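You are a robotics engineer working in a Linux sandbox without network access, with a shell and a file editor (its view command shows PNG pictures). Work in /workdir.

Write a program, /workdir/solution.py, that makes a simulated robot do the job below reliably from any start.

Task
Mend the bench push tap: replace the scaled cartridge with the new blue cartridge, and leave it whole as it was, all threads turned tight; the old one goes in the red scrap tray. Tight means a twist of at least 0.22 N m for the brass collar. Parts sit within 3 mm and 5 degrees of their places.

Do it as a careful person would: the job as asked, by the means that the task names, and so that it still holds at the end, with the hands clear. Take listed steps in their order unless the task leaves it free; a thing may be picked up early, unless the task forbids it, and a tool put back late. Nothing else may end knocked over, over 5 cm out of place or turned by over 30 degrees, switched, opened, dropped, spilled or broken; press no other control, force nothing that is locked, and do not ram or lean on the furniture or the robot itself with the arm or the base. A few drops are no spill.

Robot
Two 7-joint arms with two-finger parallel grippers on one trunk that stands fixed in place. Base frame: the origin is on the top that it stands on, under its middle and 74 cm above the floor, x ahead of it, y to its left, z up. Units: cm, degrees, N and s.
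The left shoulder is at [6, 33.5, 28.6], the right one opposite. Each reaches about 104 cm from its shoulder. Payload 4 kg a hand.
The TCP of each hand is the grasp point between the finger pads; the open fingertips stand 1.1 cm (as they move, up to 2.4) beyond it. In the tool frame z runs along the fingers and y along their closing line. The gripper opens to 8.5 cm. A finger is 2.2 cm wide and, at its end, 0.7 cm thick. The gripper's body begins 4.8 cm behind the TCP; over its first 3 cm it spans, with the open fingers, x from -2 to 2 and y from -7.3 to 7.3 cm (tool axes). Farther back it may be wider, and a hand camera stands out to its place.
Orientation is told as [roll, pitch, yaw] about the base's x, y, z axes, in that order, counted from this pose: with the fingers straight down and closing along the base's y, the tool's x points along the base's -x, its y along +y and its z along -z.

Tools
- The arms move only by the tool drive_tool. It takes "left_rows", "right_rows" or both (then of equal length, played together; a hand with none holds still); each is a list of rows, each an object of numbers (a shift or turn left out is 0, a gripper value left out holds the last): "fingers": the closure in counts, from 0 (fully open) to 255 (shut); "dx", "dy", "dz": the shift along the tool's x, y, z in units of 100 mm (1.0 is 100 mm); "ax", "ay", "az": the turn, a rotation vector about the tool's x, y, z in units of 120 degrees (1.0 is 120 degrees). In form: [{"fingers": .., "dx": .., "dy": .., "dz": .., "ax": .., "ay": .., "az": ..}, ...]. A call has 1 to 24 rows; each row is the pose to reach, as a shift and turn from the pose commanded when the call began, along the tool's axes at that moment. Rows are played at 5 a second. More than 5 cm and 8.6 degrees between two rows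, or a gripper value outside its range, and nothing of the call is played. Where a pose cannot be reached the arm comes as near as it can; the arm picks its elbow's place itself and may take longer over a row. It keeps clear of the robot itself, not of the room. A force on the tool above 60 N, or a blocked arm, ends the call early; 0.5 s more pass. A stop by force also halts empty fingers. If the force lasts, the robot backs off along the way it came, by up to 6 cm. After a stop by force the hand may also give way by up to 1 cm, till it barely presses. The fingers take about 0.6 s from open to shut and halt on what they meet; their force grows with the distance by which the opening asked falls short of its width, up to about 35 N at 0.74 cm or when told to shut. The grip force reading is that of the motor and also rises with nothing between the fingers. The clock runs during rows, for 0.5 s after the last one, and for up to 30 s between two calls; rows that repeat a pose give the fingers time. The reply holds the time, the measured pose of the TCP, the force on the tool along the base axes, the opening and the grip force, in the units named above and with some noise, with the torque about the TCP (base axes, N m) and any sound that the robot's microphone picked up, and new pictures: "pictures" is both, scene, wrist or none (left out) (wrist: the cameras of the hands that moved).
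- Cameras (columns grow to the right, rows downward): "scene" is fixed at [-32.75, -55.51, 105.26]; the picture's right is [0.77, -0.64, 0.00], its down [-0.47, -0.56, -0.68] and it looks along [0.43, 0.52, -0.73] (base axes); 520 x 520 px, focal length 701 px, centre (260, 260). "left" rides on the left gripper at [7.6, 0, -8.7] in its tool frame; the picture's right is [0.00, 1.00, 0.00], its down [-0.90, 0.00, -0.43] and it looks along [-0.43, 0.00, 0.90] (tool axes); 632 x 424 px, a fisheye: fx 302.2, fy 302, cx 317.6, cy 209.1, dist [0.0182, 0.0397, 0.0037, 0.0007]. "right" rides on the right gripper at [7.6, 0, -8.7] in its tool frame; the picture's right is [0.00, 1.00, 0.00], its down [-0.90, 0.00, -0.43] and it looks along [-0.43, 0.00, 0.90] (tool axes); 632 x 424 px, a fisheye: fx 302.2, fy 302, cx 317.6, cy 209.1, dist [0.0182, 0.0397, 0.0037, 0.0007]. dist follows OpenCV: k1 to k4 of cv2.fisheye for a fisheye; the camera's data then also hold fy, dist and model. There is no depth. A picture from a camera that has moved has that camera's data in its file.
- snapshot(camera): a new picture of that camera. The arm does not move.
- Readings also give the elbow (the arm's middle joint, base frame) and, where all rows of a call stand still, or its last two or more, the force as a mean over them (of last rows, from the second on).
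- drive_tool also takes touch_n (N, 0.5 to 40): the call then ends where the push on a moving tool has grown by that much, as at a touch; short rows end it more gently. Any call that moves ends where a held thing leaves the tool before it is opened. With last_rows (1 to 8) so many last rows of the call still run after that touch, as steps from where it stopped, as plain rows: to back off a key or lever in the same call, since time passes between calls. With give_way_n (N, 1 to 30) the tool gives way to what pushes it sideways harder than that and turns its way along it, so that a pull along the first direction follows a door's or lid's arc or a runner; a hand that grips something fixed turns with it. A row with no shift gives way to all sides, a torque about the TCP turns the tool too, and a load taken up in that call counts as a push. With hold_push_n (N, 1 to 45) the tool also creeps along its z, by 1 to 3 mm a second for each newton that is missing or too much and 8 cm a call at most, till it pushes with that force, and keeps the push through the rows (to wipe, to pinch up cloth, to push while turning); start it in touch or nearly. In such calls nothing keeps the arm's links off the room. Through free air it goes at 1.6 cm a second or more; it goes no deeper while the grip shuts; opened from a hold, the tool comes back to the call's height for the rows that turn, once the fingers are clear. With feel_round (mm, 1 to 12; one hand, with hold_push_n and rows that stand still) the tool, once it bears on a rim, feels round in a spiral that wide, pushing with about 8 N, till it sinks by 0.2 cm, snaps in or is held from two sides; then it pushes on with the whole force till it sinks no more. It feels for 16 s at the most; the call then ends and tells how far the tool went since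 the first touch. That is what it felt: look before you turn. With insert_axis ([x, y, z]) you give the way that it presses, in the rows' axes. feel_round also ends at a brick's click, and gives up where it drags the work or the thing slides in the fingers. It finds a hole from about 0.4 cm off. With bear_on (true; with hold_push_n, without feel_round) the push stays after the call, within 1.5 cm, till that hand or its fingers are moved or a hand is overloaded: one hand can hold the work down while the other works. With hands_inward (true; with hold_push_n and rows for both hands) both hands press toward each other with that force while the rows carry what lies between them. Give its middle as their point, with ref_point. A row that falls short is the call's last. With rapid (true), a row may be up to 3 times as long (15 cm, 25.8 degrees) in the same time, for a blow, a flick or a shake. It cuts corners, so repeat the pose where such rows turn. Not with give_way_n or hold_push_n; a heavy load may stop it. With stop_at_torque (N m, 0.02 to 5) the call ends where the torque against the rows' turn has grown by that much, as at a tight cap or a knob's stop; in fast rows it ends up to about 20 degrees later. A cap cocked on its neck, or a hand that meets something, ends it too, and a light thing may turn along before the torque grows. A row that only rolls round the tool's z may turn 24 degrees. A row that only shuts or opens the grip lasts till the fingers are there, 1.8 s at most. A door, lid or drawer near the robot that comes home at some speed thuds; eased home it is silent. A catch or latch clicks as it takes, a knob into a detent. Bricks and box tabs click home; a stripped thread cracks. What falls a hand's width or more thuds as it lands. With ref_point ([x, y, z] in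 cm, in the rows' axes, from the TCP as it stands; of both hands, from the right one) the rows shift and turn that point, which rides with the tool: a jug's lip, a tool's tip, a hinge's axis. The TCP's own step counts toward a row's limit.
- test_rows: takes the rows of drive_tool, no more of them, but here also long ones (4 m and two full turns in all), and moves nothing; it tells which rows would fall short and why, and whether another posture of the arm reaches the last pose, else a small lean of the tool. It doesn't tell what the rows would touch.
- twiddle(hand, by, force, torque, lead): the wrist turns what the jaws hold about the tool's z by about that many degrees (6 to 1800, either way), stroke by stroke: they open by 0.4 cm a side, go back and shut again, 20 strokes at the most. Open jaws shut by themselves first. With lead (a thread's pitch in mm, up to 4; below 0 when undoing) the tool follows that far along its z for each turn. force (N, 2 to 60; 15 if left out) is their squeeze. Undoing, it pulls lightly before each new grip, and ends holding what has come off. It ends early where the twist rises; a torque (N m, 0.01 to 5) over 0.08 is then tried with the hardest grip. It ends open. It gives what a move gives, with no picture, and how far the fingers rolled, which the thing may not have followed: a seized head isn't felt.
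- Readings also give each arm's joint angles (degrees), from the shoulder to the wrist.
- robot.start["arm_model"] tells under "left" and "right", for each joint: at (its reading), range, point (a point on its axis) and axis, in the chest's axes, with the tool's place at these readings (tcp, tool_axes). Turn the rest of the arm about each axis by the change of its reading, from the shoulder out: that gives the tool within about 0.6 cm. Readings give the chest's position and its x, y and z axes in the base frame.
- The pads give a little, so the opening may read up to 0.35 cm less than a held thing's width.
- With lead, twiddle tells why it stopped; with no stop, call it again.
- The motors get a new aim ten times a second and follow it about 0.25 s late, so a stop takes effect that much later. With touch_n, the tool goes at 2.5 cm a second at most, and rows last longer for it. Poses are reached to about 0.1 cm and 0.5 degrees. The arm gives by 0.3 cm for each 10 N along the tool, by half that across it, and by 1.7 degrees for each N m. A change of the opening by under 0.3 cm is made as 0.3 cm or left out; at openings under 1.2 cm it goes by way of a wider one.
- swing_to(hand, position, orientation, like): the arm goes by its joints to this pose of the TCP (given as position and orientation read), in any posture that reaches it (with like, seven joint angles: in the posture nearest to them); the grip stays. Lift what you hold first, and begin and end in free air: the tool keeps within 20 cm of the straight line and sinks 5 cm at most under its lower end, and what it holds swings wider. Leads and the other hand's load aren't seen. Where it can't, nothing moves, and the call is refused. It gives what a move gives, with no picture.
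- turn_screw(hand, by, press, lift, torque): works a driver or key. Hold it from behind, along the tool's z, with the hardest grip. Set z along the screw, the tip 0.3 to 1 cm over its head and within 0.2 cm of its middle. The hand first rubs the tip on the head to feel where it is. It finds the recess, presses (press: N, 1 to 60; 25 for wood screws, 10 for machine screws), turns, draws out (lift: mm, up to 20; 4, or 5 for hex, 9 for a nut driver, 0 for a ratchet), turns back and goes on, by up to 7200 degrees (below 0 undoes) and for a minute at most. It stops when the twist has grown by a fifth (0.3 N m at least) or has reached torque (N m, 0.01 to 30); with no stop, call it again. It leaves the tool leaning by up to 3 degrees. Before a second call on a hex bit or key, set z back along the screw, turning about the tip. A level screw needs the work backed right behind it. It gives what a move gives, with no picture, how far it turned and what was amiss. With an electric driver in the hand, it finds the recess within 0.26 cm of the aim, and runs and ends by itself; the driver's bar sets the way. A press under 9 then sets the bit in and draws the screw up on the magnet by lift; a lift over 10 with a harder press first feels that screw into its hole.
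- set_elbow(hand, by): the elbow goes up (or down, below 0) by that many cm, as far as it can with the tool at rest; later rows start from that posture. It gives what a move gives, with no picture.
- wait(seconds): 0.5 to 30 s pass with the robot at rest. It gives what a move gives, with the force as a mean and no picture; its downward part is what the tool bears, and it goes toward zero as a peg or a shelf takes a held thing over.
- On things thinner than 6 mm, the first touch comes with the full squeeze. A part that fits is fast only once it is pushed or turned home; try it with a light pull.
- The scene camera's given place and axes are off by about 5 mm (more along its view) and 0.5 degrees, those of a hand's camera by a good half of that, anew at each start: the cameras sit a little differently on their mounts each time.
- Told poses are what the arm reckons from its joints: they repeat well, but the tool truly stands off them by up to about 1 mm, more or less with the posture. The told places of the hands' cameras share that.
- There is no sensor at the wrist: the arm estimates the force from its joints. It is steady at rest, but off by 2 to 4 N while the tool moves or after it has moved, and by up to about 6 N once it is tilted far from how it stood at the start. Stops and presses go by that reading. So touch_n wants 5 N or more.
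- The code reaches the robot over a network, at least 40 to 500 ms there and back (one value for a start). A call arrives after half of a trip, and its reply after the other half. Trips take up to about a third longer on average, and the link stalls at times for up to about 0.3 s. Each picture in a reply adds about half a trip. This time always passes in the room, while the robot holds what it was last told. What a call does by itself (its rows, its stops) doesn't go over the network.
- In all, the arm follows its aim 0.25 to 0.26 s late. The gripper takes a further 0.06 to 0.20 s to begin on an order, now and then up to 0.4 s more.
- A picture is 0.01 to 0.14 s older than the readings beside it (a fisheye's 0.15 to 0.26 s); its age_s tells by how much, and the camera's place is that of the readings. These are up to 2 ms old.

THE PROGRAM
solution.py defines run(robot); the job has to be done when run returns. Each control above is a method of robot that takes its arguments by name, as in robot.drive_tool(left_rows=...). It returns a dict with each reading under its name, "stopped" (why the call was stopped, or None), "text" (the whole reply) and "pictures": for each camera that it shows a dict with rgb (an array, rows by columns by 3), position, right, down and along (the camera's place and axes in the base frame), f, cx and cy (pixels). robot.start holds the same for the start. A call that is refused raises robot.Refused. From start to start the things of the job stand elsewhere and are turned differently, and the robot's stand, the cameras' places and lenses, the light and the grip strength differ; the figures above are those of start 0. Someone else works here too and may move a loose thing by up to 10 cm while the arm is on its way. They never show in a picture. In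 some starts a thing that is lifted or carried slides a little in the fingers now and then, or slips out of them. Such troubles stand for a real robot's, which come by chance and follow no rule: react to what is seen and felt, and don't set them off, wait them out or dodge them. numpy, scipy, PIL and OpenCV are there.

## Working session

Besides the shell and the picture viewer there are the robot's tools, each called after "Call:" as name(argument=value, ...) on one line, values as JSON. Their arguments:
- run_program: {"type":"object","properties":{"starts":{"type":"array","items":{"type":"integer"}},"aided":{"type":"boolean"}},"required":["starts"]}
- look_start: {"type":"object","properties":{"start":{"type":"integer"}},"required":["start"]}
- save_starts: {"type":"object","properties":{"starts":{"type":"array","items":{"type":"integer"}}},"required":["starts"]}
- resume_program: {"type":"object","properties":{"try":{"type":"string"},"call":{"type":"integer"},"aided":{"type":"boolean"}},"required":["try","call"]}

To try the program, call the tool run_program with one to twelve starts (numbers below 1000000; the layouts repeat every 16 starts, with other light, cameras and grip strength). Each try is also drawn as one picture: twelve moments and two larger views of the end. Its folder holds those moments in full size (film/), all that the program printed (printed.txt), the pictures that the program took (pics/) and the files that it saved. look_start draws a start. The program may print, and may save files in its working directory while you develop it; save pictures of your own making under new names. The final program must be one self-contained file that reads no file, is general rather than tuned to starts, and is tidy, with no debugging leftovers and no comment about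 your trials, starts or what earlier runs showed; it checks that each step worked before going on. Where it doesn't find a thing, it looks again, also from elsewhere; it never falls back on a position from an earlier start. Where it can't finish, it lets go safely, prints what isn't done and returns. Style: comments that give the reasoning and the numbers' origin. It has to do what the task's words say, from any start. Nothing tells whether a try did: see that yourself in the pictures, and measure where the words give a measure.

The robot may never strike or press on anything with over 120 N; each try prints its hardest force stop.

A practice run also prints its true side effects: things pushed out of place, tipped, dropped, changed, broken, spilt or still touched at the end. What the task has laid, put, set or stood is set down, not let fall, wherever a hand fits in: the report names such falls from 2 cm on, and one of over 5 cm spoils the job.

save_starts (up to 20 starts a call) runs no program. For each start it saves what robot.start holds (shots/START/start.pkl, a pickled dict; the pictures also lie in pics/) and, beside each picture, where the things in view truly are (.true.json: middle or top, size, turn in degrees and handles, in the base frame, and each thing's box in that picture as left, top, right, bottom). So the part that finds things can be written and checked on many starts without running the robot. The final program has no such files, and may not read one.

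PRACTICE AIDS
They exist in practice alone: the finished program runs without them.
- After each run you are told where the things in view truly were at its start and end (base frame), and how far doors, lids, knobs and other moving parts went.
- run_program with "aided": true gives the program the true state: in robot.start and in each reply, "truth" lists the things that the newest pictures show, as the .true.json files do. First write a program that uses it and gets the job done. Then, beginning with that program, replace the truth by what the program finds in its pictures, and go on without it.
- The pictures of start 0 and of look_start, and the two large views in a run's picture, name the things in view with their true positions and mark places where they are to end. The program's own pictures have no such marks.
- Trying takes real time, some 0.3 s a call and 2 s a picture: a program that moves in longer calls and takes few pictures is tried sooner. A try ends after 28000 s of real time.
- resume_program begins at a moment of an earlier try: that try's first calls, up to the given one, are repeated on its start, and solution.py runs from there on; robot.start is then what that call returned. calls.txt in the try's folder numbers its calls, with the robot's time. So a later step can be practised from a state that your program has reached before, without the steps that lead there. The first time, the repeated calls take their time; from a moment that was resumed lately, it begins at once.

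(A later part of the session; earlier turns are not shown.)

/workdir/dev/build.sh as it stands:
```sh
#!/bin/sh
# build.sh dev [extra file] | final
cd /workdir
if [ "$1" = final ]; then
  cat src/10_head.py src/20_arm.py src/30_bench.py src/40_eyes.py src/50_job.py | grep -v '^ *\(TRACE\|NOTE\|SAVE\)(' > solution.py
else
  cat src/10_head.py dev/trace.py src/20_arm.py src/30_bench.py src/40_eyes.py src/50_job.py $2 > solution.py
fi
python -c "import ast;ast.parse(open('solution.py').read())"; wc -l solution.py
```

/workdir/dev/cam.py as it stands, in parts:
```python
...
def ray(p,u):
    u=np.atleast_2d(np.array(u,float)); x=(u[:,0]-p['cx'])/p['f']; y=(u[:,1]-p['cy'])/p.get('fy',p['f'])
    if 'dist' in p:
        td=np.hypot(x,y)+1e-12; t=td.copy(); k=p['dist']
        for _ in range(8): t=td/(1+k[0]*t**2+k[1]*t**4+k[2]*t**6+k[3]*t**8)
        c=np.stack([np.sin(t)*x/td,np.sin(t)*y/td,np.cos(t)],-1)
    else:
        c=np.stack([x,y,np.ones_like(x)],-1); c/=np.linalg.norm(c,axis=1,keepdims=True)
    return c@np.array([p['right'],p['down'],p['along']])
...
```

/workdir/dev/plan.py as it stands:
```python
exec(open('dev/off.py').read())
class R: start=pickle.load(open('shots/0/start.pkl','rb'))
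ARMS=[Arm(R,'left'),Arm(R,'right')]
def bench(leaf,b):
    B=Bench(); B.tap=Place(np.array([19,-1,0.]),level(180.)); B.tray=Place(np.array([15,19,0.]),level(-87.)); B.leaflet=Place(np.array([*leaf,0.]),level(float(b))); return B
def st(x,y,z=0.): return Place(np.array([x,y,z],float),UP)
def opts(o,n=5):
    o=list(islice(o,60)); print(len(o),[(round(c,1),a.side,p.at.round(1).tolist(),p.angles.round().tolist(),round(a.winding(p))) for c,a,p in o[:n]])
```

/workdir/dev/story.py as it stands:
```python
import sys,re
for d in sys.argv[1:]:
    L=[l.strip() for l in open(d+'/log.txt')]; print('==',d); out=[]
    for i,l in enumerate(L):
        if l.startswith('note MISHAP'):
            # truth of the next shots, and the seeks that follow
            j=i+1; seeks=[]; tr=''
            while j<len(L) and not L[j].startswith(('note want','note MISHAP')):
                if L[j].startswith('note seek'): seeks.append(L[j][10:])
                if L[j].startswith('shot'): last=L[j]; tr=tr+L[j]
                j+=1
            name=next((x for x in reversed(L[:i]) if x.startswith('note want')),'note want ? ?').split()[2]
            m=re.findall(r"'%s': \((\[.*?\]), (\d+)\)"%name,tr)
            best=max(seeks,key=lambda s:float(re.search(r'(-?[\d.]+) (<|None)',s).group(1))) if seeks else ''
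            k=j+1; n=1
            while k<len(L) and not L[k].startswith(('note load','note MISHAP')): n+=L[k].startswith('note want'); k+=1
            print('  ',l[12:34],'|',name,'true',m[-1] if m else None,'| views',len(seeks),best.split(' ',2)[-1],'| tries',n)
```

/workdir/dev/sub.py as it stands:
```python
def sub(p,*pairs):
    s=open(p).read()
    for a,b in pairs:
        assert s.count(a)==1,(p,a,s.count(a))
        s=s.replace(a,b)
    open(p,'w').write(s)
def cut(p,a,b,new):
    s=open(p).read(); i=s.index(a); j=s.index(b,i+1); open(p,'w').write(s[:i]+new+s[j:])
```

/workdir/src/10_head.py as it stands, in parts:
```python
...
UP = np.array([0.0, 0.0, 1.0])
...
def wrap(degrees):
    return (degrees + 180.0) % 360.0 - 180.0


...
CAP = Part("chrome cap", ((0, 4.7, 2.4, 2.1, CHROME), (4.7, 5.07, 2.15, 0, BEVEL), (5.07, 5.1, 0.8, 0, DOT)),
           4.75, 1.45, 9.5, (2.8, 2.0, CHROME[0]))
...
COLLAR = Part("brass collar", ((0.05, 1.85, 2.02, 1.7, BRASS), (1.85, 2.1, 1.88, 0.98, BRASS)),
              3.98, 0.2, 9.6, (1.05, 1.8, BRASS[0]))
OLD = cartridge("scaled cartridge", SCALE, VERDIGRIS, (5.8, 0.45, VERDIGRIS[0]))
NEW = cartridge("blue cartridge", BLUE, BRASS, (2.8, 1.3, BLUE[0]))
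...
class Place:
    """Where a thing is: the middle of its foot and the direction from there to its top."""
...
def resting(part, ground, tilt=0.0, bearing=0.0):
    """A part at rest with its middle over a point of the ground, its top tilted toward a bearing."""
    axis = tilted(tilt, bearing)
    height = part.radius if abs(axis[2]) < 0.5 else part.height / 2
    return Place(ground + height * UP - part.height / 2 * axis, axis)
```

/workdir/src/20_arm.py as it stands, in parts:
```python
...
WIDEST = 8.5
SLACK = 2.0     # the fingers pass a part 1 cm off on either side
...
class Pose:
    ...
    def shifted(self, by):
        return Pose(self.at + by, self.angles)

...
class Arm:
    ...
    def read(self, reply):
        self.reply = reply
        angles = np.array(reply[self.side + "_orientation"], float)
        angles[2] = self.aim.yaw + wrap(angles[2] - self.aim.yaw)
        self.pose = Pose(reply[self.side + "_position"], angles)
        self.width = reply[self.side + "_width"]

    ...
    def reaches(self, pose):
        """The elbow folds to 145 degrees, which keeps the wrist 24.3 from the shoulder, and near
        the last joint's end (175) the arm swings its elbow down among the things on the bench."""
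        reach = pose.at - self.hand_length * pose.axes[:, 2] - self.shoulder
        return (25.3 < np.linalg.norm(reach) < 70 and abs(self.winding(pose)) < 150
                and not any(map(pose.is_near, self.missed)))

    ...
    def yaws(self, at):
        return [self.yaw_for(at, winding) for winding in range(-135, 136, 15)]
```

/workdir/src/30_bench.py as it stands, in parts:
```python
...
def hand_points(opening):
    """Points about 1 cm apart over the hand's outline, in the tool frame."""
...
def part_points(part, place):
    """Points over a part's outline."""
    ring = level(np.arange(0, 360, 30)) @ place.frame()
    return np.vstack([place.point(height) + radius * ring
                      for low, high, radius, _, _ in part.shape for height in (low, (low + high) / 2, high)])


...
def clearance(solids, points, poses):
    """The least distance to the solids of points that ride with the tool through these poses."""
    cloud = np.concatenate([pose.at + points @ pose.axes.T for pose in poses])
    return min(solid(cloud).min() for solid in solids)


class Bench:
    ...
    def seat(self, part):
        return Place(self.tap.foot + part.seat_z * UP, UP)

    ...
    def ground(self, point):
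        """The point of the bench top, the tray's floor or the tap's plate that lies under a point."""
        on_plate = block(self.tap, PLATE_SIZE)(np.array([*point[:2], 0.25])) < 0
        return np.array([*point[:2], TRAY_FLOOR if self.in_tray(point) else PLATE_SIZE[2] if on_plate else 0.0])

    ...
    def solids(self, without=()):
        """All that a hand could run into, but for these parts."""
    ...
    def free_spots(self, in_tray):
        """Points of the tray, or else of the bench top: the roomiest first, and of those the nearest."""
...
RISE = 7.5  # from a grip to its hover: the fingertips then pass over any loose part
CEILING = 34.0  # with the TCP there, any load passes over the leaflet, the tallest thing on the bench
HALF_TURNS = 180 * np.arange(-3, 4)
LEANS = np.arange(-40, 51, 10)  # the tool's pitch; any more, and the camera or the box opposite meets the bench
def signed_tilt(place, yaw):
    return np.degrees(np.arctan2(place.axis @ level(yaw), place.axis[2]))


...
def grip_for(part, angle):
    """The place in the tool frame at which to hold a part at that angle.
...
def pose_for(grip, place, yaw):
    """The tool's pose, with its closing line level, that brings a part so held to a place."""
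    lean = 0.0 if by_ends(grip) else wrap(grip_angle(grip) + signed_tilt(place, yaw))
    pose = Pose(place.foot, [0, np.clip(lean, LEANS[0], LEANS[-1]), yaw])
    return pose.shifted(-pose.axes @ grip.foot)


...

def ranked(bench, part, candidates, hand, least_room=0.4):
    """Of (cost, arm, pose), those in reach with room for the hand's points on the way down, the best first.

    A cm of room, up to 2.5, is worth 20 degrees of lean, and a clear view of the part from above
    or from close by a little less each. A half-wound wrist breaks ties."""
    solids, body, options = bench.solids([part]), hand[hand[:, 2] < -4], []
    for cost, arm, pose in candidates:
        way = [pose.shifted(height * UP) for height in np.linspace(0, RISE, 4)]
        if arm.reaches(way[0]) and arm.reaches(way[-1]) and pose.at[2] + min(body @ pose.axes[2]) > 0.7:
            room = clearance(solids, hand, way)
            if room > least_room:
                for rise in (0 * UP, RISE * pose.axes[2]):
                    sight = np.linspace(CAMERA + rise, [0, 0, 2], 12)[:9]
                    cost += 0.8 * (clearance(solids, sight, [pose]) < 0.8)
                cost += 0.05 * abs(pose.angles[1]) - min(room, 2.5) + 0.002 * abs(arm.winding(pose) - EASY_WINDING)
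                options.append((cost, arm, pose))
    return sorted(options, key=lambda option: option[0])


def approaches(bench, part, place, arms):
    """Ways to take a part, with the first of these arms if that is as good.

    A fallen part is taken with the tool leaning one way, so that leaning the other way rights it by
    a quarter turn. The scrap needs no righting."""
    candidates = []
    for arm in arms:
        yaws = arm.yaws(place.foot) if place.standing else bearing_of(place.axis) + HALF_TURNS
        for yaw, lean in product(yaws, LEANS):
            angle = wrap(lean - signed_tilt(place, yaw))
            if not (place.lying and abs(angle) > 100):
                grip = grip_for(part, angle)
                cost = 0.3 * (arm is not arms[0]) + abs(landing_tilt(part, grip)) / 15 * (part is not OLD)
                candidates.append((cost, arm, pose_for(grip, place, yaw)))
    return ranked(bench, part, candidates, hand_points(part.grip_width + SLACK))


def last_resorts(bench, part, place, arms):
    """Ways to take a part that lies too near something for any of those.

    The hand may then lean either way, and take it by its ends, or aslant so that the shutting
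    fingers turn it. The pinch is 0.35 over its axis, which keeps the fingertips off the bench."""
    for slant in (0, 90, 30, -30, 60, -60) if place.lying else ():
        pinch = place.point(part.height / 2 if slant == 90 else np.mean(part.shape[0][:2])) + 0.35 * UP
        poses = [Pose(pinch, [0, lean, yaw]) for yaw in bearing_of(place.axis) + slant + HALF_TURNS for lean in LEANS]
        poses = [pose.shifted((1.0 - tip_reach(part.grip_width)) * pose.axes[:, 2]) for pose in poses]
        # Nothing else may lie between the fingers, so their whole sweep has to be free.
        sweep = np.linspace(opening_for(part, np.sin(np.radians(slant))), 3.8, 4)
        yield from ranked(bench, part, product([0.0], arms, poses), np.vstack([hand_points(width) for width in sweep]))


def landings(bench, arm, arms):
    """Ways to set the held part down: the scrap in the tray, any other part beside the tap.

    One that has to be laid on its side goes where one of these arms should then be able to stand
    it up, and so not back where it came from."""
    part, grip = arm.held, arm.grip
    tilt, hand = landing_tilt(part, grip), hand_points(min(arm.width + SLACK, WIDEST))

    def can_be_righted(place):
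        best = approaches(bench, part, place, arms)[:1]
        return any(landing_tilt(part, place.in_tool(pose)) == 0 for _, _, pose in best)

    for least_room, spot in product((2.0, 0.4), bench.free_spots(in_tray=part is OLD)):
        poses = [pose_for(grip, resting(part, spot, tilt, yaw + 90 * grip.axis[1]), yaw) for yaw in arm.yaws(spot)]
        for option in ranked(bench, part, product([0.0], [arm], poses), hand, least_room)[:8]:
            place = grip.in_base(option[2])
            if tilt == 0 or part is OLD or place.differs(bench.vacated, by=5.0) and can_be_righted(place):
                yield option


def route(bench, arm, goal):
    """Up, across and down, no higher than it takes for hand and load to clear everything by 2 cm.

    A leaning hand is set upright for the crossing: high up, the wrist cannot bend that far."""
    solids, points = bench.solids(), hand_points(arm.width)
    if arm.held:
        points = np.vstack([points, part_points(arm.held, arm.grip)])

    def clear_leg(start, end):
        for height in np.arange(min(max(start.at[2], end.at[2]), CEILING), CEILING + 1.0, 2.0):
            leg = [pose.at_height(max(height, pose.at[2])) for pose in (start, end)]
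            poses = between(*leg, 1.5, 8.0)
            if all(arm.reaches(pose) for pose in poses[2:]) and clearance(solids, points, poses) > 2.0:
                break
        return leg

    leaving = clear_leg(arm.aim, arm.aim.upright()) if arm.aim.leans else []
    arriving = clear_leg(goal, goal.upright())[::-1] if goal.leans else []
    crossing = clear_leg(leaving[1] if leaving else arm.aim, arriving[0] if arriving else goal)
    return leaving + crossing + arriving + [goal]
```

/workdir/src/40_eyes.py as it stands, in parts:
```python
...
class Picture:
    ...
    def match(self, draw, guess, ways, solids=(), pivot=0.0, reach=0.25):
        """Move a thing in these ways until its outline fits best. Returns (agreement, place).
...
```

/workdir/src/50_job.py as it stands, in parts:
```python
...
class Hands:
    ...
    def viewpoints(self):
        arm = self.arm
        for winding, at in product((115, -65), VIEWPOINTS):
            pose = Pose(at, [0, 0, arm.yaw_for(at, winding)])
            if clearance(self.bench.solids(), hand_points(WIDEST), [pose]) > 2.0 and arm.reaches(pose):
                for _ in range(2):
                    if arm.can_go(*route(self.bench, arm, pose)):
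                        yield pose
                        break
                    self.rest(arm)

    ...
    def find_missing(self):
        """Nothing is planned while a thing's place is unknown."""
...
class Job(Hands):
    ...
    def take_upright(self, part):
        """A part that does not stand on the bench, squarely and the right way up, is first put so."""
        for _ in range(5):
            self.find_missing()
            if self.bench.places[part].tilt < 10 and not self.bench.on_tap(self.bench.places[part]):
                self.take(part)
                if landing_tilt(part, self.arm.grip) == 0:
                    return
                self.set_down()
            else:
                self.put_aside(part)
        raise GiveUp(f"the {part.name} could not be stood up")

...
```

```bash
cd /workdir; cp -r src /tmp/src_before_room; cat > /tmp/e7.py <<'E'
exec(open('dev/sub.py').read())
sub('src/30_bench.py',
 ("def approaches(bench, part, place, arms):", "def approaches(bench, part, place, arms, least_room=TIGHT):"),
 ("    return ranked(bench, part, candidates, hand_points(part.grip_width + SLACK))", "    return ranked(bench, part, candidates, hand_points(part.grip_width + SLACK), least_room)"),
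 ("def ranked(bench, part, candidates, hand, least_room=0.4):", "def ranked(bench, part, candidates, hand, least_room=TIGHT):"),
 ("HALF_TURNS = 180", "AMPLE, TIGHT = 2.0, 0.4     # room round the hand: as liked, and what the errors of seeing need\nHALF_TURNS = 180"),
 ("    def can_be_righted(place):\n        best = approaches(bench, part, place, arms)[:1]", "    def can_be_righted(place):\n        best = approaches(bench, part, place, arms, least_room)[:1]"),
 ("product((2.0, 0.4), bench", "product((AMPLE, TIGHT), bench"),
 ("clearance(solids, points, poses) > 2.0:", "clearance(solids, points, poses) > AMPLE:"),
 ("to clear everything by 2 cm.", "to clear everything amply."),
)
sub('src/50_job.py',
 ("hand_points(WIDEST), [pose]) > 2.0", "hand_points(WIDEST), [pose]) > AMPLE"),
 ("        for _ in range(5):\n            self.find_missing()\n            if self.bench.places[part].tilt", "        for _ in range(8):\n            self.find_missing()\n            if self.bench.places[part].tilt"),
)
E
python /tmp/e7.py; sh dev/build.sh dev
```

```text
1497 solution.py
```

Call:
run_program(starts=[224,225,226,227,228,229,230,231,232,233,234,235], aided=true)

```text
start 224: the program ran to its end; ended at 637 s after 340 calls; force stops 0; side effects: none; picture: runs/032_start224/film.png
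truly, at the start (base frame, cm): blue cartridge middle [13.8, -15.9, 3.2], turned -1.0 degrees; chrome push cap middle [19.0, -1.0, 12.1], turned -90.0 degrees; scrap top [15.0, 19.0, 0.4], turned -87.0 degrees; push tap leaflet middle [35.1, -3.4, 13.3], turned -96.0 degrees; red scrap tray middle [15.0, 19.0, 1.6], turned -87.0 degrees
truly, at the end (base frame, cm): chrome push cap middle [19.0, -1.0, 12.1], turned -89.0 degrees; scaled cartridge middle [14.9, 18.1, 3.6], turned -76.0 degrees; scrap top [15.0, 19.0, 0.4], turned -87.0 degrees; dispenser tank body middle [18.5, -51.0, 7.6], turned -90.0 degrees; dispenser leaflet middle [38.9, -66.0, 13.3], turned -90.0 degrees
The tap is mended.

start 225: the program ran to its end; ended at 649 s after 347 calls; force stops 0; side effects: none; picture: runs/032_start225/film.png
truly, at the start (base frame, cm): blue cartridge middle [15.6, -22.9, 3.2], turned 138.0 degrees; chrome push cap middle [19.0, -1.0, 12.1], turned -90.0 degrees; scrap top [15.0, 19.0, 0.4], turned -87.0 degrees; push tap leaflet middle [36.4, -3.0, 13.3], turned -82.0 degrees
truly, at the end (base frame, cm): chrome push cap middle [19.0, -1.0, 12.1], turned -90.0 degrees; scaled cartridge middle [15.1, 17.9, 3.6], turned -78.0 degrees; scrap top [15.0, 19.0, 0.4], turned -87.0 degrees; dispenser tank body middle [18.5, -51.0, 7.6], turned -90.0 degrees; dispenser leaflet middle [38.9, -66.0, 13.3], turned -90.0 degrees
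The tap is mended.

start 226: the program ran to its end; ended at 622 s after 340 calls; force stops 0; side effects: none; picture: runs/032_start226/film.png
truly, at the start (base frame, cm): blue cartridge middle [7.8, 3.8, 3.2], turned -44.0 degrees; chrome push cap middle [19.0, -1.0, 12.1], turned -90.0 degrees; scrap top [15.0, 19.0, 0.4], turned -87.0 degrees; push tap leaflet middle [36.0, -4.8, 13.3], turned -86.0 degrees; red scrap tray middle [15.0, 19.0, 1.6], turned -87.0 degrees
truly, at the end (base frame, cm): chrome push cap middle [19.0, -1.0, 12.1], turned -90.0 degrees; scaled cartridge middle [15.1, 17.9, 3.6], turned -78.0 degrees; scrap top [15.0, 19.0, 0.4], turned -87.0 degrees; dispenser tank body middle [18.5, -51.0, 7.6], turned -90.0 degrees; dispenser leaflet middle [38.9, -66.0, 13.3], turned -90.0 degrees
The tap is mended.

start 227: the program ran to its end; ended at 552 s after 346 calls; force stops 0; side effects: none; picture: runs/032_start227/film.png
truly, at the start (base frame, cm): blue cartridge middle [9.4, -8.1, 3.2], turned -117.0 degrees; chrome push cap middle [19.0, -1.0, 12.1], turned -90.0 degrees; scrap top [15.0, 19.0, 0.4], turned -87.0 degrees; push tap leaflet middle [37.5, -10.5, 13.3], turned -85.0 degrees
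truly, at the end (base frame, cm): chrome push cap middle [19.0, -1.0, 12.1], turned -90.0 degrees; scaled cartridge middle [15.1, 18.0, 3.6], turned -78.0 degrees; scrap top [15.0, 19.0, 0.4], turned -87.0 degrees; dispenser tank body middle [18.5, -51.0, 7.6], turned -90.0 degrees; dispenser leaflet middle [38.9, -66.0, 13.3], turned -90.0 degrees
The tap is mended.

start 228: the program ran to its end; ended at 550 s after 341 calls; force stops 0; side effects: none; picture: runs/032_start228/film.png
truly, at the start (base frame, cm): blue cartridge middle [8.7, -16.7, 3.2], turned -111.0 degrees; chrome push cap middle [19.0, -1.0, 12.1], turned -90.0 degrees; scrap top [15.0, 19.0, 0.4], turned -87.0 degrees; push tap leaflet middle [36.5, 2.7, 13.3], turned -85.0 degrees; red scrap tray middle [15.0, 19.0, 1.6], turned -87.0 degrees
truly, at the end (base frame, cm): chrome push cap middle [19.0, -1.0, 12.1], turned -90.0 degrees; scaled cartridge middle [15.1, 17.9, 3.6], turned -79.0 degrees; scrap top [15.0, 19.0, 0.4], turned -87.0 degrees; dispenser tank body middle [18.5, -51.0, 7.6], turned -90.0 degrees; dispenser leaflet middle [38.9, -66.0, 13.3], turned -90.0 degrees
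The tap is mended.

start 229: the program ran to its end; ended at 658 s after 364 calls; force stops 0; side effects: none; picture: runs/032_start229/film.png
truly, at the start (base frame, cm): blue cartridge middle [9.1, -9.0, 3.2], turned -17.0 degrees; chrome push cap middle [19.0, -1.0, 12.1], turned -90.0 degrees; scrap top [15.0, 19.0, 0.4], turned -87.0 degrees; push tap leaflet middle [35.0, -7.0, 13.3], turned -96.0 degrees; red scrap tray middle [15.0, 19.0, 1.6], turned -87.0 degrees
truly, at the end (base frame, cm): chrome push cap middle [19.0, -1.0, 12.1], turned -105.0 degrees; scaled cartridge middle [15.1, 18.0, 3.6], turned -62.0 degrees; scrap top [15.0, 19.0, 0.4], turned -87.0 degrees; dispenser tank body middle [18.5, -51.0, 7.6], turned -90.0 degrees; dispenser leaflet middle [38.9, -66.0, 13.3], turned -90.0 degrees
The brass collar: it slipped out of the fingers.
The tap is mended.

start 230: the program ran to its end; ended at 562 s after 335 calls; force stops 0; side effects: none; picture: runs/032_start230/film.png
truly, at the start (base frame, cm): blue cartridge middle [7.9, -6.6, 3.2], turned 40.0 degrees; chrome push cap middle [19.0, -1.0, 12.1], turned -90.0 degrees; scrap top [15.0, 19.0, 0.4], turned -87.0 degrees; push tap leaflet middle [38.7, -10.5, 13.3], turned -87.0 degrees
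truly, at the end (base frame, cm): chrome push cap middle [19.0, -1.0, 12.1], turned -90.0 degrees; scaled cartridge middle [15.0, 18.1, 3.6], turned -77.0 degrees; scrap top [15.0, 19.0, 0.4], turned -87.0 degrees; dispenser tank body middle [18.5, -51.0, 7.6], turned -90.0 degrees; dispenser leaflet middle [38.9, -66.0, 13.3], turned -90.0 degrees
The tap is mended.

start 231: the program ran to its end; ended at 528 s after 332 calls; force stops 0; side effects: none; picture: runs/032_start231/film.png
truly, at the start (base frame, cm): blue cartridge middle [5.7, -14.3, 3.2], turned -110.0 degrees; chrome push cap middle [19.0, -1.0, 12.1], turned -90.0 degrees; scrap top [15.0, 19.0, 0.4], turned -87.0 degrees; push tap leaflet middle [39.7, -8.3, 13.3], turned -90.0 degrees; red scrap tray middle [15.0, 19.0, 1.6], turned -87.0 degrees
truly, at the end (base frame, cm): chrome push cap middle [19.0, -1.0, 12.1], turned -89.0 degrees; scaled cartridge middle [15.3, 19.1, 3.6], turned -49.0 degrees; scrap top [15.0, 19.0, 0.4], turned -87.0 degrees; dispenser tank body middle [18.5, -51.0, 7.6], turned -90.0 degrees; dispenser leaflet middle [38.9, -66.0, 13.3], turned -90.0 degrees
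The tap is mended.

start 232: the program ran to its end; ended at 540 s after 345 calls; force stops 0; side effects: none; picture: runs/032_start232/film.png
truly, at the start (base frame, cm): blue cartridge middle [9.0, -21.2, 3.2], turned 67.0 degrees; chrome push cap middle [19.0, -1.0, 12.1], turned -90.0 degrees; scrap top [15.0, 19.0, 0.4], turned -87.0 degrees; push tap leaflet middle [34.7, -9.3, 13.3], turned -91.0 degrees; red scrap tray middle [15.0, 19.0, 1.6], turned -87.0 degrees
truly, at the end (base frame, cm): chrome push cap middle [19.0, -1.0, 12.1], turned -89.0 degrees; scaled cartridge middle [14.9, 19.1, 3.6], turned -47.0 degrees; scrap top [15.0, 19.0, 0.4], turned -87.0 degrees; dispenser tank body middle [18.5, -51.0, 7.6], turned -90.0 degrees; dispenser leaflet middle [38.9, -66.0, 13.3], turned -90.0 degrees
The tap is mended.

start 233: the program ran to its end; ended at 532 s after 344 calls; force stops 0; side effects: none; picture: runs/032_start233/film.png
truly, at the start (base frame, cm): blue cartridge middle [22.5, -22.9, 3.2], turned 146.0 degrees; chrome push cap middle [19.0, -1.0, 12.1], turned -90.0 degrees; scrap top [15.0, 19.0, 0.4], turned -87.0 degrees; push tap leaflet middle [38.0, -10.3, 13.3], turned -91.0 degrees
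truly, at the end (base frame, cm): chrome push cap middle [19.0, -1.0, 12.1], turned -75.0 degrees; scaled cartridge middle [15.4, 19.0, 3.6], turned -45.0 degrees; scrap top [15.0, 19.0, 0.4], turned -87.0 degrees; dispenser tank body middle [18.5, -51.0, 7.6], turned -90.0 degrees; dispenser leaflet middle [38.9, -66.0, 13.3], turned -90.0 degrees
The tap is mended.

start 234: the program ran to its end; ended at 577 s after 345 calls; force stops 0; side effects: none; picture: runs/032_start234/film.png
truly, at the start (base frame, cm): blue cartridge middle [25.4, -3.8, 3.2], turned 9.0 degrees; chrome push cap middle [19.0, -1.0, 12.1], turned -90.0 degrees; scrap top [15.0, 19.0, 0.4], turned -87.0 degrees; push tap leaflet middle [39.1, 3.3, 13.3], turned -92.0 degrees
truly, at the end (base frame, cm): chrome push cap middle [19.0, -1.0, 12.1], turned -90.0 degrees; scaled cartridge middle [15.0, 18.1, 3.6], turned -63.0 degrees; scrap top [15.0, 19.0, 0.4], turned -87.0 degrees; dispenser tank body middle [18.5, -51.0, 7.6], turned -90.0 degrees; dispenser leaflet middle [38.9, -66.0, 13.3], turned -90.0 degrees
The tap is mended.

start 235: the program ran to its end; ended at 613 s after 343 calls; force stops 0; side effects: none; picture: runs/032_start235/film.png
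truly, at the start (base frame, cm): blue cartridge middle [18.9, 8.4, 3.2], turned 79.0 degrees; chrome push cap middle [19.0, -1.0, 12.1], turned -90.0 degrees; scrap top [15.0, 19.0, 0.4], turned -87.0 degrees; push tap leaflet middle [35.7, 3.3, 13.3], turned -85.0 degrees; red scrap tray middle [15.0, 19.0, 1.6], turned -87.0 degrees
truly, at the end (base frame, cm): chrome push cap middle [19.0, -1.0, 12.1], turned -90.0 degrees; scaled cartridge middle [14.9, 18.1, 3.6], turned -78.0 degrees; scrap top [15.0, 19.0, 0.4], turned -87.0 degrees; dispenser tank body middle [18.5, -51.0, 7.6], turned -90.0 degrees; dispenser leaflet middle [38.9, -66.0, 13.3], turned -90.0 degrees
The tap is mended.
```

```bash
cd /workdir; cat dev/low.py; python dev/low.py runs/032_* | cut -c1-220 | tail -40; python dev/story.py runs/032_* | grep -v '^==' | cut -c1-200; grep -a -h 'turned' runs/032_*/log.txt | grep -a True | cut -c1-80
```

```text
import sys,re,glob,collections
import numpy as np
sc=collections.defaultdict(list)
for d in sys.argv[1:]:
    held=None; cnt=0
    for l in open(d+'/log.txt'):
        m=re.match(r'\s+note want (.*?) <',l)
        if m: held=m.group(1); cnt=0
        m=re.match(r'\s+note (still|seek|left on tap) (.*?) (-?[\d.]+) <\[(.*?), (.*?), (.*?)\] t(\d+)',l)
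        if m:
            where='tap' if float(m.group(6))>5 else 'bench'
            sc[(m.group(1),m.group(2),where)].append((float(m.group(3)),d[-7:]))
        m=re.match(r'\s+note load (-?[\d.]+) <.*> <\[(.*?), (.*?), (.*?)\]',l)
        if m: sc[('load',held,'')].append((float(m.group(1)),d[-7:]))
for k in sorted(sc):
    v=sorted(sc[k]); print(k,len(v),'min',v[:2],'med',v[len(v)//2][0])
('left on tap', 'blue cartridge', 'tap') 12 min [(0.56, 'tart231'), (0.59, 'tart224')] med 0.64
('left on tap', 'brass collar', 'tap') 24 min [(0.67, 'tart225'), (0.68, 'tart228')] med 0.73
('left on tap', 'chrome cap', 'tap') 12 min [(0.64, 'tart232'), (0.66, 'tart235')] med 0.76
('load', 'blue cartridge', '') 36 min [(0.24, 'tart230'), (0.28, 'tart227')] med 0.6
('load', 'brass collar', '') 74 min [(0.35, 'tart225'), (0.36, 'tart226')] med 0.56
('load', 'chrome cap', '') 72 min [(0.39, 'tart235'), (0.4, 'tart225')] med 0.54
('load', 'scaled cartridge', '') 36 min [(0.17, 'tart224'), (0.21, 'tart225')] med 0.34
('seek', 'blue cartridge', 'bench') 15 min [(0.27, 'tart234'), (0.39, 'tart227')] med 0.47
('seek', 'brass collar', 'bench') 1 min [(0.58, 'tart229')] med 0.58
('seek', 'red scrap tray', 'bench') 12 min [(0.77, 'tart235'), (0.79, 'tart225')] med 0.81
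('seek', 'tap', 'bench') 12 min [(0.7, 'tart234'), (0.7, 'tart235')] med 0.75
('still', 'blue cartridge', 'bench') 50 min [(0.4, 'tart227'), (0.4, 'tart227')] med 0.51
('still', 'brass collar', 'bench') 42 min [(0.42, 'tart224'), (0.44, 'tart231')] med 0.61
('still', 'brass collar', 'tap') 48 min [(0.41, 'tart227'), (0.41, 'tart230')] med 0.51
('still', 'chrome cap', 'bench') 69 min [(0.52, 'tart229'), (0.53, 'tart232')] med 0.8
('still', 'chrome cap', 'tap') 24 min [(0.4, 'tart235'), (0.44, 'tart225')] med 0.58
('still', 'scaled cartridge', 'bench') 14 min [(0.55, 'tart229'), (0.55, 'tart233')] med 0.59
('still', 'scaled cartridge', 'tap') 24 min [(0.38, 'tart227'), (0.38, 'tart229')] med 0.53
   it slipped out of the  | brass true ('[13.3, -20.4, 1.1]', '0') | views 1 0.58 <[13.31, -20.45, 0.0] t0 b0> | tries 1
   note turned 1080.41 True
   note turned 1082.73 True
   note turned 1079.39 True
   note turned 1083.63 True
   note turned 1097.85 True
   note turned 1080.85 True
   note turned 1076.35 True
   note turned 1101.43 True
   note turned 1096.11 True
   note turned 1099.47 True
   note turned 1078.35 True
   note turned 1095.77 True
```

View /workdir/runs/032_start229/film.png

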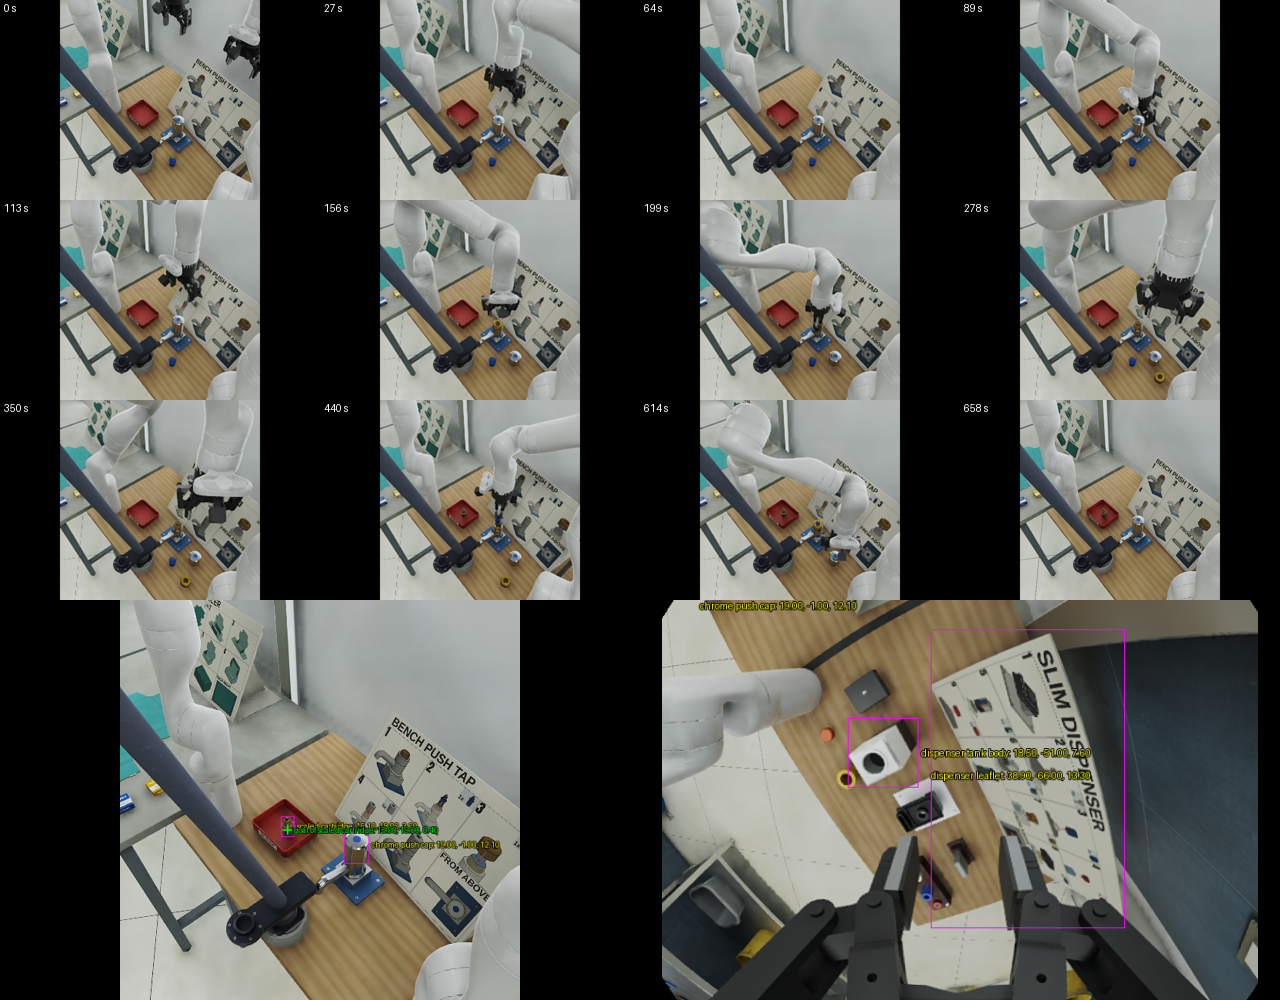

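```bash
cd /workdir; grep -n -B3 -A22 'def make_room' /tmp/src_before_pinch/50_job.py; grep -n 'make_room' /tmp/src_before_pinch/*.py; grep -a '^ *note' runs/031_start221/log.txt | grep -a 'seek blue\|want blue\|still blue' | head -5
```

```text
177-                bench.phantoms.append(place)
178-        raise GiveUp(f"the {part.name} could not be gripped")
179-
180:    def make_room(self, part):
181-        """Move a loose neighbour away from a part that the hand cannot get at. False if there is none."""
182-        bench = self.bench
183-        distances = {other: level_distance(place.foot, bench.places[part].foot) for other, place in bench.places.items()}
184-        for other in sorted(distances, key=distances.get):
185-            place = bench.places[other]
186-            if 0 < distances[other] < 12 and not bench.on_tap(place) and approaches(bench, other, place, self.arms):
187-                NOTE("make room", other.name)
188-                self.grasp(other, may_make_room=False)
189-                self.lift()
190-                self.set_down()
191-                return True
192-        return False
193-
194-    def lift(self):
195-        """Straight up: slowly while a snap lets go, then clear of the tap or of the part's neighbours."""
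196-        arm = self.arm
197-        if arm.go(arm.aim.shifted(1.5 * UP), step=0.4):
198-            raise GiveUp(f"the {arm.held.name} is stuck")
199-        arm.go(arm.aim.shifted((RISE - 1.5) * UP), step=1.5)
200-        self.follow_load()
201-
202-    def let_go(self, place):
/tmp/src_before_pinch/50_job.py:148:    def grasp(self, part, arms=None, may_make_room=True):
/tmp/src_before_pinch/50_job.py:157:                if not (may_make_room and self.make_room(part)):
/tmp/src_before_pinch/50_job.py:180:    def make_room(self, part):
/tmp/src_before_pinch/50_job.py:188:                self.grasp(other, may_make_room=False)
   note seek blue cartridge 0.48 <[23.2, -8.16, 0.0] t0 b0>
   note still blue cartridge 0.49 <[23.2, -8.19, 0.0] t0 b0>
   note still blue cartridge 0.5 <[23.17, -8.19, 0.0] t0 b0>
```

```bash
cd /workdir; cat > /tmp/t221.py <<'E'
exec(open('dev/plan.py').read())
import time
# coverage: a part at random places near the tap, with / without the other parts around
rng=np.random.default_rng(1)
for part,tilt in ((COLLAR,0),(COLLAR,180),(COLLAR,90),(CAP,0),(CAP,90),(NEW,0),(NEW,84)):
    n=no=no_alone=0; bad=[]
    while n<40:
        B=bench((rng.uniform(27.5,33),rng.uniform(-10,3)),rng.uniform(-8,8))
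        B.places={OLD:B.seat(OLD)}
        if part is not NEW:
            while True:
                s=st(rng.uniform(5,26),rng.uniform(-23,9))
                if min(so(part_points(NEW,s)).min() for so in B.solids())>1.5: break
            B.places[NEW]=s
        for o in (CAP,COLLAR):
            if o is not part and not (part is CAP and o is COLLAR):
                B.places[o]=Place(B.free_spots(False)[0],UP)
        g=B.ground(np.array([17+rng.normal(0,4),-8+rng.normal(0,5),0]))
        pl=resting(part,g,tilt,rng.uniform(0,360))
        if min(so(part_points(part,pl)).min() for so in B.solids())<0: continue
        n+=1; B.places[part]=pl
        t=(B,part,pl,ARMS)
        if next(chain(approaches(*t),last_resorts(*t)),None) is None:
            no+=1
            B.places={OLD:B.seat(OLD),part:pl}
            if next(chain(approaches(*t),last_resorts(*t)),None) is None: no_alone+=1; bad.append(g[:2].round().tolist())
    print(part.name,tilt,'no way',no,'even alone',no_alone,'of',n,bad,flush=True)
E
sh dev/build.sh final; time python /tmp/t221.py
```

```text
1459 solution.py
brass collar 0 no way 2 even alone 2 of 40 [[12.0, -5.0], [10.0, -4.0]]
brass collar 180 no way 7 even alone 5 of 40 [[10.0, -4.0], [11.0, -3.0], [12.0, 0.0], [12.0, -1.0], [11.0, -3.0]]
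brass collar 90 no way 7 even alone 5 of 40 [[11.0, -3.0], [12.0, -5.0], [12.0, -3.0], [13.0, -4.0], [10.0, -4.0]]
chrome cap 0 no way 2 even alone 2 of 40 [[12.0, -5.0], [13.0, -5.0]]
chrome cap 90 no way 1 even alone 1 of 40 [[11.0, -3.0]]
blue cartridge 0 no way 0 even alone 0 of 40 []
blue cartridge 84 no way 7 even alone 4 of 40 [[12.0, -3.0], [12.0, -2.0], [12.0, -3.0], [8.0, -1.0]]
real	9m13.432s
user	9m12.992s
sys	0m0.080s
```

```bash
cd /workdir; cat dev/slips.py; ls runs | sed 's/_start.*//' | uniq -c | tr '\n' ';'; echo; cat > dev/moved.py <<'E'
import sys,re,ast
import numpy as np
# true jumps of a standing thing on the bench between two shots
for d in sys.argv[1:]:
    last={}; held=None
    try: L=open(d+'/log.txt').read().splitlines()
    except OSError: continue
    for l in L:
        m=re.match(r'\s+shot (\d+) (\w+) (\{.*\})',l)
        if not m: continue
        t=ast.literal_eval(m.group(3))
        for k,(p,tilt) in t.items():
            if k in last:
                q,qt,qs=last[k]
                if np.hypot(p[0]-q[0],p[1]-q[1])>1.0 and abs(p[2]-q[2])<0.15 and p[2]<4 and tilt==qt==0: print(d[5:],'shot',m.group(1),qs,'->',m.group(2),k,q,'->',p)
            last[k]=(p,tilt,m.group(2))
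E
python dev/moved.py runs/0[12][0-9]_* runs/032_* | cut -c1-150 | head -40
```

```text
import sys,re,glob
seen=set()
for f in sorted(glob.glob('runs/*/log.txt')):
    L=[l.strip() for l in open(f)]
    for i,l in enumerate(L):
        if 'MISHAP' in l and 'slip' in l:
            pl=[x for x in L[:i] if re.match(r'[\d.]+ [lr] ',x)]
            pos=lambda x:re.search(r'\[(.*?)\]',x.split('}')[-1]).group(1)
            g=max(k for k,x in enumerate(pl) if ' fingers ' in x)
            nm=next((re.search(r'(chrome|brass|scaled|blue)',x).group(1) for x in reversed(L[:i]) if x.startswith(('note take','note want'))),'?')
            tr=re.findall(r"'%s': \((\[.*?\]), (\d+)\)"%nm,' '.join(L[i:i+14]))
            print(f[5:-8],nm,'| grip',pos(pl[g]),'| dt %.1f'%(float(pl[-1].split()[0])-float(pl[g].split()[0])),'calls',len(pl)-1-g,'|',pos(pl[-2]),'->',pos(pl[-1]),'|',tr[0] if tr else None)
      1 002;      1 003;      1 004;      1 005;      1 006;      1 007;      1 008;      1 009;      1 010;      1 011;      1 012;      1 013;      1 014;      8 015;     12 016;      8 017;      2 018;      2 019;      6 020;      1 021;     12 022;      1 023;     12 024;      5 026;     12 027;      1 028;      1 029;     12 030;      8 031;     12 032;Traceback (most recent call last):
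  File "/workdir/dev/moved.py", line 12, in <module>
    for k,(p,tilt) in t.items():
          ^^^^^^^^
ValueError: too many values to unpack (expected 2)
```

```bash
cd /workdir; python dev/moved.py runs/01[5-7]_* runs/02[02]_* runs/032_* 2>&1| cut -c1-150 | head -30; echo; python dev/moved.py runs/02[02]_* runs/032_* 2>&1| cut -c1-150 | head -30; python dev/slips.py | grep -v '^0\(18\|19\|2[3-9]\|3[01]\)' | cut -c1-190
```

```text
Traceback (most recent call last):
  File "/workdir/dev/moved.py", line 12, in <module>
    for k,(p,tilt) in t.items():
          ^^^^^^^^
ValueError: too many values to unpack (expected 2)

020_start2 shot 44 grasp -> grasp brass [9.0, -13.1, 1.1] -> [7.5, -21.0, 1.1]
022_start12 shot 52 let_go -> grasp chrome [20.0, -14.0, 2.6] -> [16.4, -19.5, 2.6]
022_start16 shot 53 grasp -> grasp chrome [5.0, -12.0, 2.6] -> [9.5, -7.1, 2.6]
022_start8 shot 61 grasp -> seek brass [5.9, -11.9, 1.1] -> [5.4, -13.3, 1.1]
022_start8 shot 64 grasp -> seek brass [5.4, -13.3, 1.1] -> [6.3, -15.3, 1.1]
022_start8 shot 74 let_go -> grasp chrome [16.9, -14.0, 2.6] -> [9.2, -19.6, 2.6]
020_start0 scaled | grip 18.88, -0.96, 13.76 | dt 6.9 calls 3 | 18.88, -0.98, 21.25 -> 15.4, 15.92, 21.21 | ('[16.3, 11.3, 3.2]', '0')
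020_start1 blue | grip 15.53, -22.71, 6.51 | dt 2.7 calls 2 | 15.53, -22.67, 8.05 -> 15.59, -22.69, 14.03 | ('[17.6, -26.8, 1.5]', '84')
020_start10 brass | grip 19.11, -1.04, 12.01 | dt 7.3 calls 5 | 19.1, -0.98, 13.57 -> 19.08, -0.9, 18.46 | ('[19.0, -1.0, 11.1]', '0')
022_start11 scaled | grip 19.05, -0.9, 13.77 | dt 3.0 calls 2 | 19.09, -0.88, 15.35 -> 19.1, -0.85, 21.25 | ('[18.9, -1.0, 10.6]', '0')
022_start13 brass | grip 18.92, -0.92, 12.01 | dt 17.0 calls 6 | 18.96, -0.94, 19.58 -> 6.86, -13.09, 17.67 | ('[14.7, -7.6, 1.4]', '10')
022_start4 brass | grip 22.07, -22.9, 2.32 | dt 7.2 calls 3 | 22.07, -22.88, 9.84 -> 22.03, -22.91, 18.42 | ('[21.3, -22.8, 1.1]', '0')
022_start6 brass | grip 8.9, -15.06, 2.39 | dt 2.1 calls 2 | 8.85, -15.12, 3.95 -> 8.91, -15.08, 6.13 | ('[9.2, -15.6, 1.1]', '0')
022_start6 brass | grip 9.2, -15.61, 2.41 | dt 6.2 calls 3 | 9.2, -15.61, 9.94 -> 16.51, -4.67, 18.69 | ('[13.9, -9.8, 1.1]', '0')
022_start8 blue | grip 8.57, -20.85, 6.55 | dt 7.7 calls 3 | 8.61, -20.8, 14.11 -> 17.27, -4.29, 19.95 | ('[16.2, -6.6, 3.8]', '0')
022_start8 brass | grip 5.95, -12.01, 2.47 | dt 3.0 calls 2 | 5.95, -11.96, 3.97 -> 5.94, -11.95, 9.99 | ('[5.4, -13.3, 1.1]', '0')
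022_start8 brass | grip 5.41, -13.29, 2.43 | dt 2.8 calls 2 | 5.4, -13.37, 3.9 -> 5.42, -13.36, 10.01 | ('[6.3, -15.3, 1.1]', '0')
022_start8 chrome | grip 9.07, -19.52, 3.7 | dt 7.6 calls 3 | 9.03, -19.49, 11.21 -> 16.1, -6.14, 19.9 | ('[-2.4, -19.3, 2.4]', '90')
032_start229 brass | grip 18.96, -0.99, 12.01 | dt 16.6 calls 6 | 18.89, -0.9, 19.54 -> 8.12, -17.94, 12.73 | ('[13.3, -20.4, 1.1]', '0')
```

```bash
cd /workdir; cat > /tmp/t2.py <<'E'
exec(open('dev/plan.py').read())
B=bench((30,-3),0)
names=['foot','bar','mast','colL','colR','plate','base','body','neck','spout','nozzle','t','t','t','t','leaf']+['old']*4
for part,tilt,b,xy in ((COLLAR,0,0,(12,-5)),(COLLAR,0,0,(10,-4)),(CAP,0,0,(13,-5)),(COLLAR,180,0,(11,-3)),(COLLAR,0,0,(12,-1))):
    B.places={OLD:B.seat(OLD)}
    place=resting(part,B.ground(np.array([*xy,0.])),tilt,b); solids=B.solids()
    print(part.name,tilt,xy)
    for slack in (2.0,1.0):
      for mode in ('up','slant'):
        res=[]; hand=hand_points(part.grip_width+slack); body=hand[hand[:,2]<-4]
        for arm in ARMS:
            for yaw,lean in product(arm.yaws(place.foot),LEANS):
                pose=pose_for(grip_for(part,wrap(lean-signed_tilt(place,yaw))),place,yaw)
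                d=UP if mode=='up' else -pose.axes[:,2]
                way=[pose.shifted(h*d) for h in np.linspace(0,RISE,4)]
                if arm.reaches(way[0]) and arm.reaches(way[-1]) and pose.at[2]+min(body@pose.axes[2])>0.7:
                    cloud=np.concatenate([p.at+hand@p.axes.T for p in way]); ds=[s(cloud).min() for s in solids]
                    res.append((round(min(ds),2),names[int(np.argmin(ds))],arm.side,round(yaw),int(lean)))
        print('  ',slack,mode,[(float(a),*r) for a,*r in sorted(res)[::-1][:3]])
E
python /tmp/t2.py
```

```text
brass collar 0 (12, -5)
   2.0 up [(0.03, 'plate', 'left', 84, -10), (0.01, 'plate', 'left', 99, -20), (0.01, 'plate', 'left', 84, -20)]
   2.0 slant [(0.3, 'nozzle', 'left', 54, -40), (0.03, 'plate', 'left', 84, -10), (0.02, 'plate', 'left', 69, -20)]
   1.0 up [(0.03, 'nozzle', 'left', 54, -40), (-0.08, 'plate', 'left', 69, -20), (-0.15, 'plate', 'left', 84, 0)]
   1.0 slant [(0.21, 'plate', 'left', 54, -40), (-0.08, 'plate', 'left', 69, -20), (-0.15, 'plate', 'left', 84, 0)]
brass collar 0 (10, -4)
   2.0 up [(0.23, 'spout', 'left', 96, -20), (0.23, 'spout', 'left', 96, -40), (0.18, 'spout', 'left', 96, -30)]
   2.0 slant [(0.74, 'plate', 'left', 111, -40), (0.68, 'plate', 'left', 96, -40), (0.66, 'plate', 'left', 96, -30)]
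   1.0 up [(0.34, 'spout', 'left', 96, -20), (0.17, 'spout', 'left', 96, -30), (0.13, 'spout', 'left', 96, -40)]
   1.0 slant [(1.1, 'plate', 'left', 96, -30), (1.06, 'plate', 'left', 96, -40), (0.93, 'spout', 'left', 96, -20)]
chrome cap 0 (13, -5)
   2.0 up [(0.22, 'base', 'left', 85, -40), (0.06, 'nozzle', 'left', 85, 0), (0.04, 'base', 'left', 85, -10)]
   2.0 slant [(0.63, 'nozzle', 'left', 70, -30), (0.34, 'nozzle', 'left', 70, -20), (0.22, 'base', 'left', 85, -40)]
   1.0 up [(0.35, 'spout', 'left', 70, -30), (0.33, 'nozzle', 'left', 70, -40), (0.23, 'nozzle', 'left', 70, -20)]
   1.0 slant [(0.64, 'base', 'left', 70, -30), (0.23, 'nozzle', 'left', 70, -20), (0.17, 'colR', 'left', 70, -40)]
brass collar 180 (11, -3)
   2.0 up [(-0.66, 'spout', 'right', -84, 10), (-0.66, 'spout', 'left', 98, -40), (-0.68, 'spout', 'right', 6, 10)]
   2.0 slant [(0.07, 'nozzle', 'left', 68, -40), (-0.03, 'plate', 'left', 98, -30), (-0.03, 'plate', 'left', 83, -30)]
   1.0 up [(-0.7, 'spout', 'right', -84, 10), (-0.7, 'spout', 'left', 98, -20), (-0.73, 'spout', 'right', 6, 10)]
   1.0 slant [(0.28, 'plate', 'left', 83, -40), (0.2, 'plate', 'left', 98, -40), (0.2, 'nozzle', 'left', 83, -30)]
brass collar 0 (12, -1)
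   2.0 up [(-0.58, 'spout', 'right', -10, 10), (-0.59, 'spout', 'left', 10, 10), (-0.65, 'spout', 'right', 35, 10)]
   2.0 slant [(-0.58, 'spout', 'right', -10, 10), (-0.59, 'spout', 'left', 10, 10), (-0.65, 'spout', 'right', 35, 10)]
   1.0 up [(-0.65, 'spout', 'right', -10, 10), (-0.66, 'spout', 'left', 10, 10), (-0.73, 'spout', 'right', 35, 10)]
   1.0 slant [(-0.65, 'spout', 'right', -10, 10), (-0.66, 'spout', 'left', 10, 10), (-0.73, 'spout', 'right', 35, 10)]
```

```bash
cd /workdir; cat > /tmp/e8.py <<'E'
exec(open('dev/sub.py').read())
sub('src/30_bench.py',
 ("def last_resorts(bench, part, place, arms):", "def last_resorts(bench, part, place, arms, least_room):"),
 ("        yield from ranked(bench, part, product([0.0], arms, poses), np.vstack([hand_points(width) for width in sweep]))\n",
  "        hand = np.vstack([hand_points(width) for width in sweep])\n        yield from ranked(bench, part, product([0.0], arms, poses), hand, least_room)\n"),
)
E
python /tmp/e8.py; sh dev/build.sh final
cat > /tmp/t3.py <<'E'
exec(open('dev/plan.py').read())
import sys
rng=np.random.default_rng(int(sys.argv[1]))
for part,tilt in eval(sys.argv[2]):
    n=0; out=[]
    while n<30:
        B=bench((rng.uniform(27.5,33),rng.uniform(-10,3)),rng.uniform(-8,8))
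        B.places={OLD:B.seat(OLD)}
        if part is not NEW:
            while True:
                s=st(rng.uniform(5,26),rng.uniform(-23,9))
                if min(so(part_points(NEW,s)).min() for so in B.solids())>1.5: break
            B.places[NEW]=s
        if part is not CAP: B.places[CAP]=st(17,-14)
        g=B.ground(np.array([14+rng.normal(0,4),-5+rng.normal(0,3),0]))
        pl=resting(part,g,tilt,rng.uniform(0,360))
        if min(so(part_points(part,pl)).min() for so in B.solids())<0: continue
        n+=1; B.places[part]=pl
        t=(B,part,pl,ARMS); lv='x'
        for r in (0.4,0.0,-0.3):
            if next(chain(approaches(*t,r),last_resorts(*t,r)),None) is not None: lv=r; break
        if lv!=0.4: out.append((lv,g[:2].round().astype(int).tolist()))
    print(part.name,tilt,sorted(out,key=str),flush=True)
E
(python /tmp/t3.py 1 '((COLLAR,0),(COLLAR,180),(COLLAR,90))' > /tmp/o1 &  python /tmp/t3.py 2 '((CAP,0),(CAP,90),(NEW,84))' > /tmp/o2; wait); cat /tmp/o1 /tmp/o2
```

```text
1460 solution.py
brass collar 0 [('x', [10, -1]), ('x', [11, -2]), ('x', [5, -4]), ('x', [7, -2]), ('x', [9, -3]), (-0.3, [11, -4]), (-0.3, [12, -4]), (0.0, [22, -10]), (0.0, [7, -4]), (0.0, [8, -4])]
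brass collar 180 [('x', [10, -3]), ('x', [10, 2]), ('x', [11, -3]), ('x', [12, -2]), ('x', [12, -2]), ('x', [12, -2]), ('x', [7, -3]), ('x', [9, -6]), (-0.3, [10, -5]), (-0.3, [12, -4]), (-0.3, [6, -5]), (0.0, [11, -4]), (0.0, [11, -5]), (0.0, [12, -5]), (0.0, [12, -6]), (0.0, [12, -6])]
brass collar 90 [('x', [10, -1]), ('x', [10, -2]), ('x', [12, -2]), ('x', [8, -2]), ('x', [9, -1]), ('x', [9, 0]), (-0.3, [10, -4]), (-0.3, [7, -4]), (0.0, [13, -5])]
chrome cap 0 [(-0.3, [13, -3]), (-0.3, [13, -3]), (0.0, [11, -5]), (0.0, [12, -5]), (0.0, [12, -5])]
chrome cap 90 [('x', [12, -4]), ('x', [13, -3]), ('x', [9, 3]), (-0.3, [12, -5]), (-0.3, [13, -4]), (0.0, [11, -4]), (0.0, [11, -5]), (0.0, [13, -6])]
blue cartridge 84 [('x', [10, -3]), ('x', [16, -5]), ('x', [8, -2]), ('x', [9, -4]), (-0.3, [10, -5]), (-0.3, [7, -5]), (0.0, [11, -3]), (0.0, [12, -4]), (0.0, [12, -4]), (0.0, [13, 1])]
```

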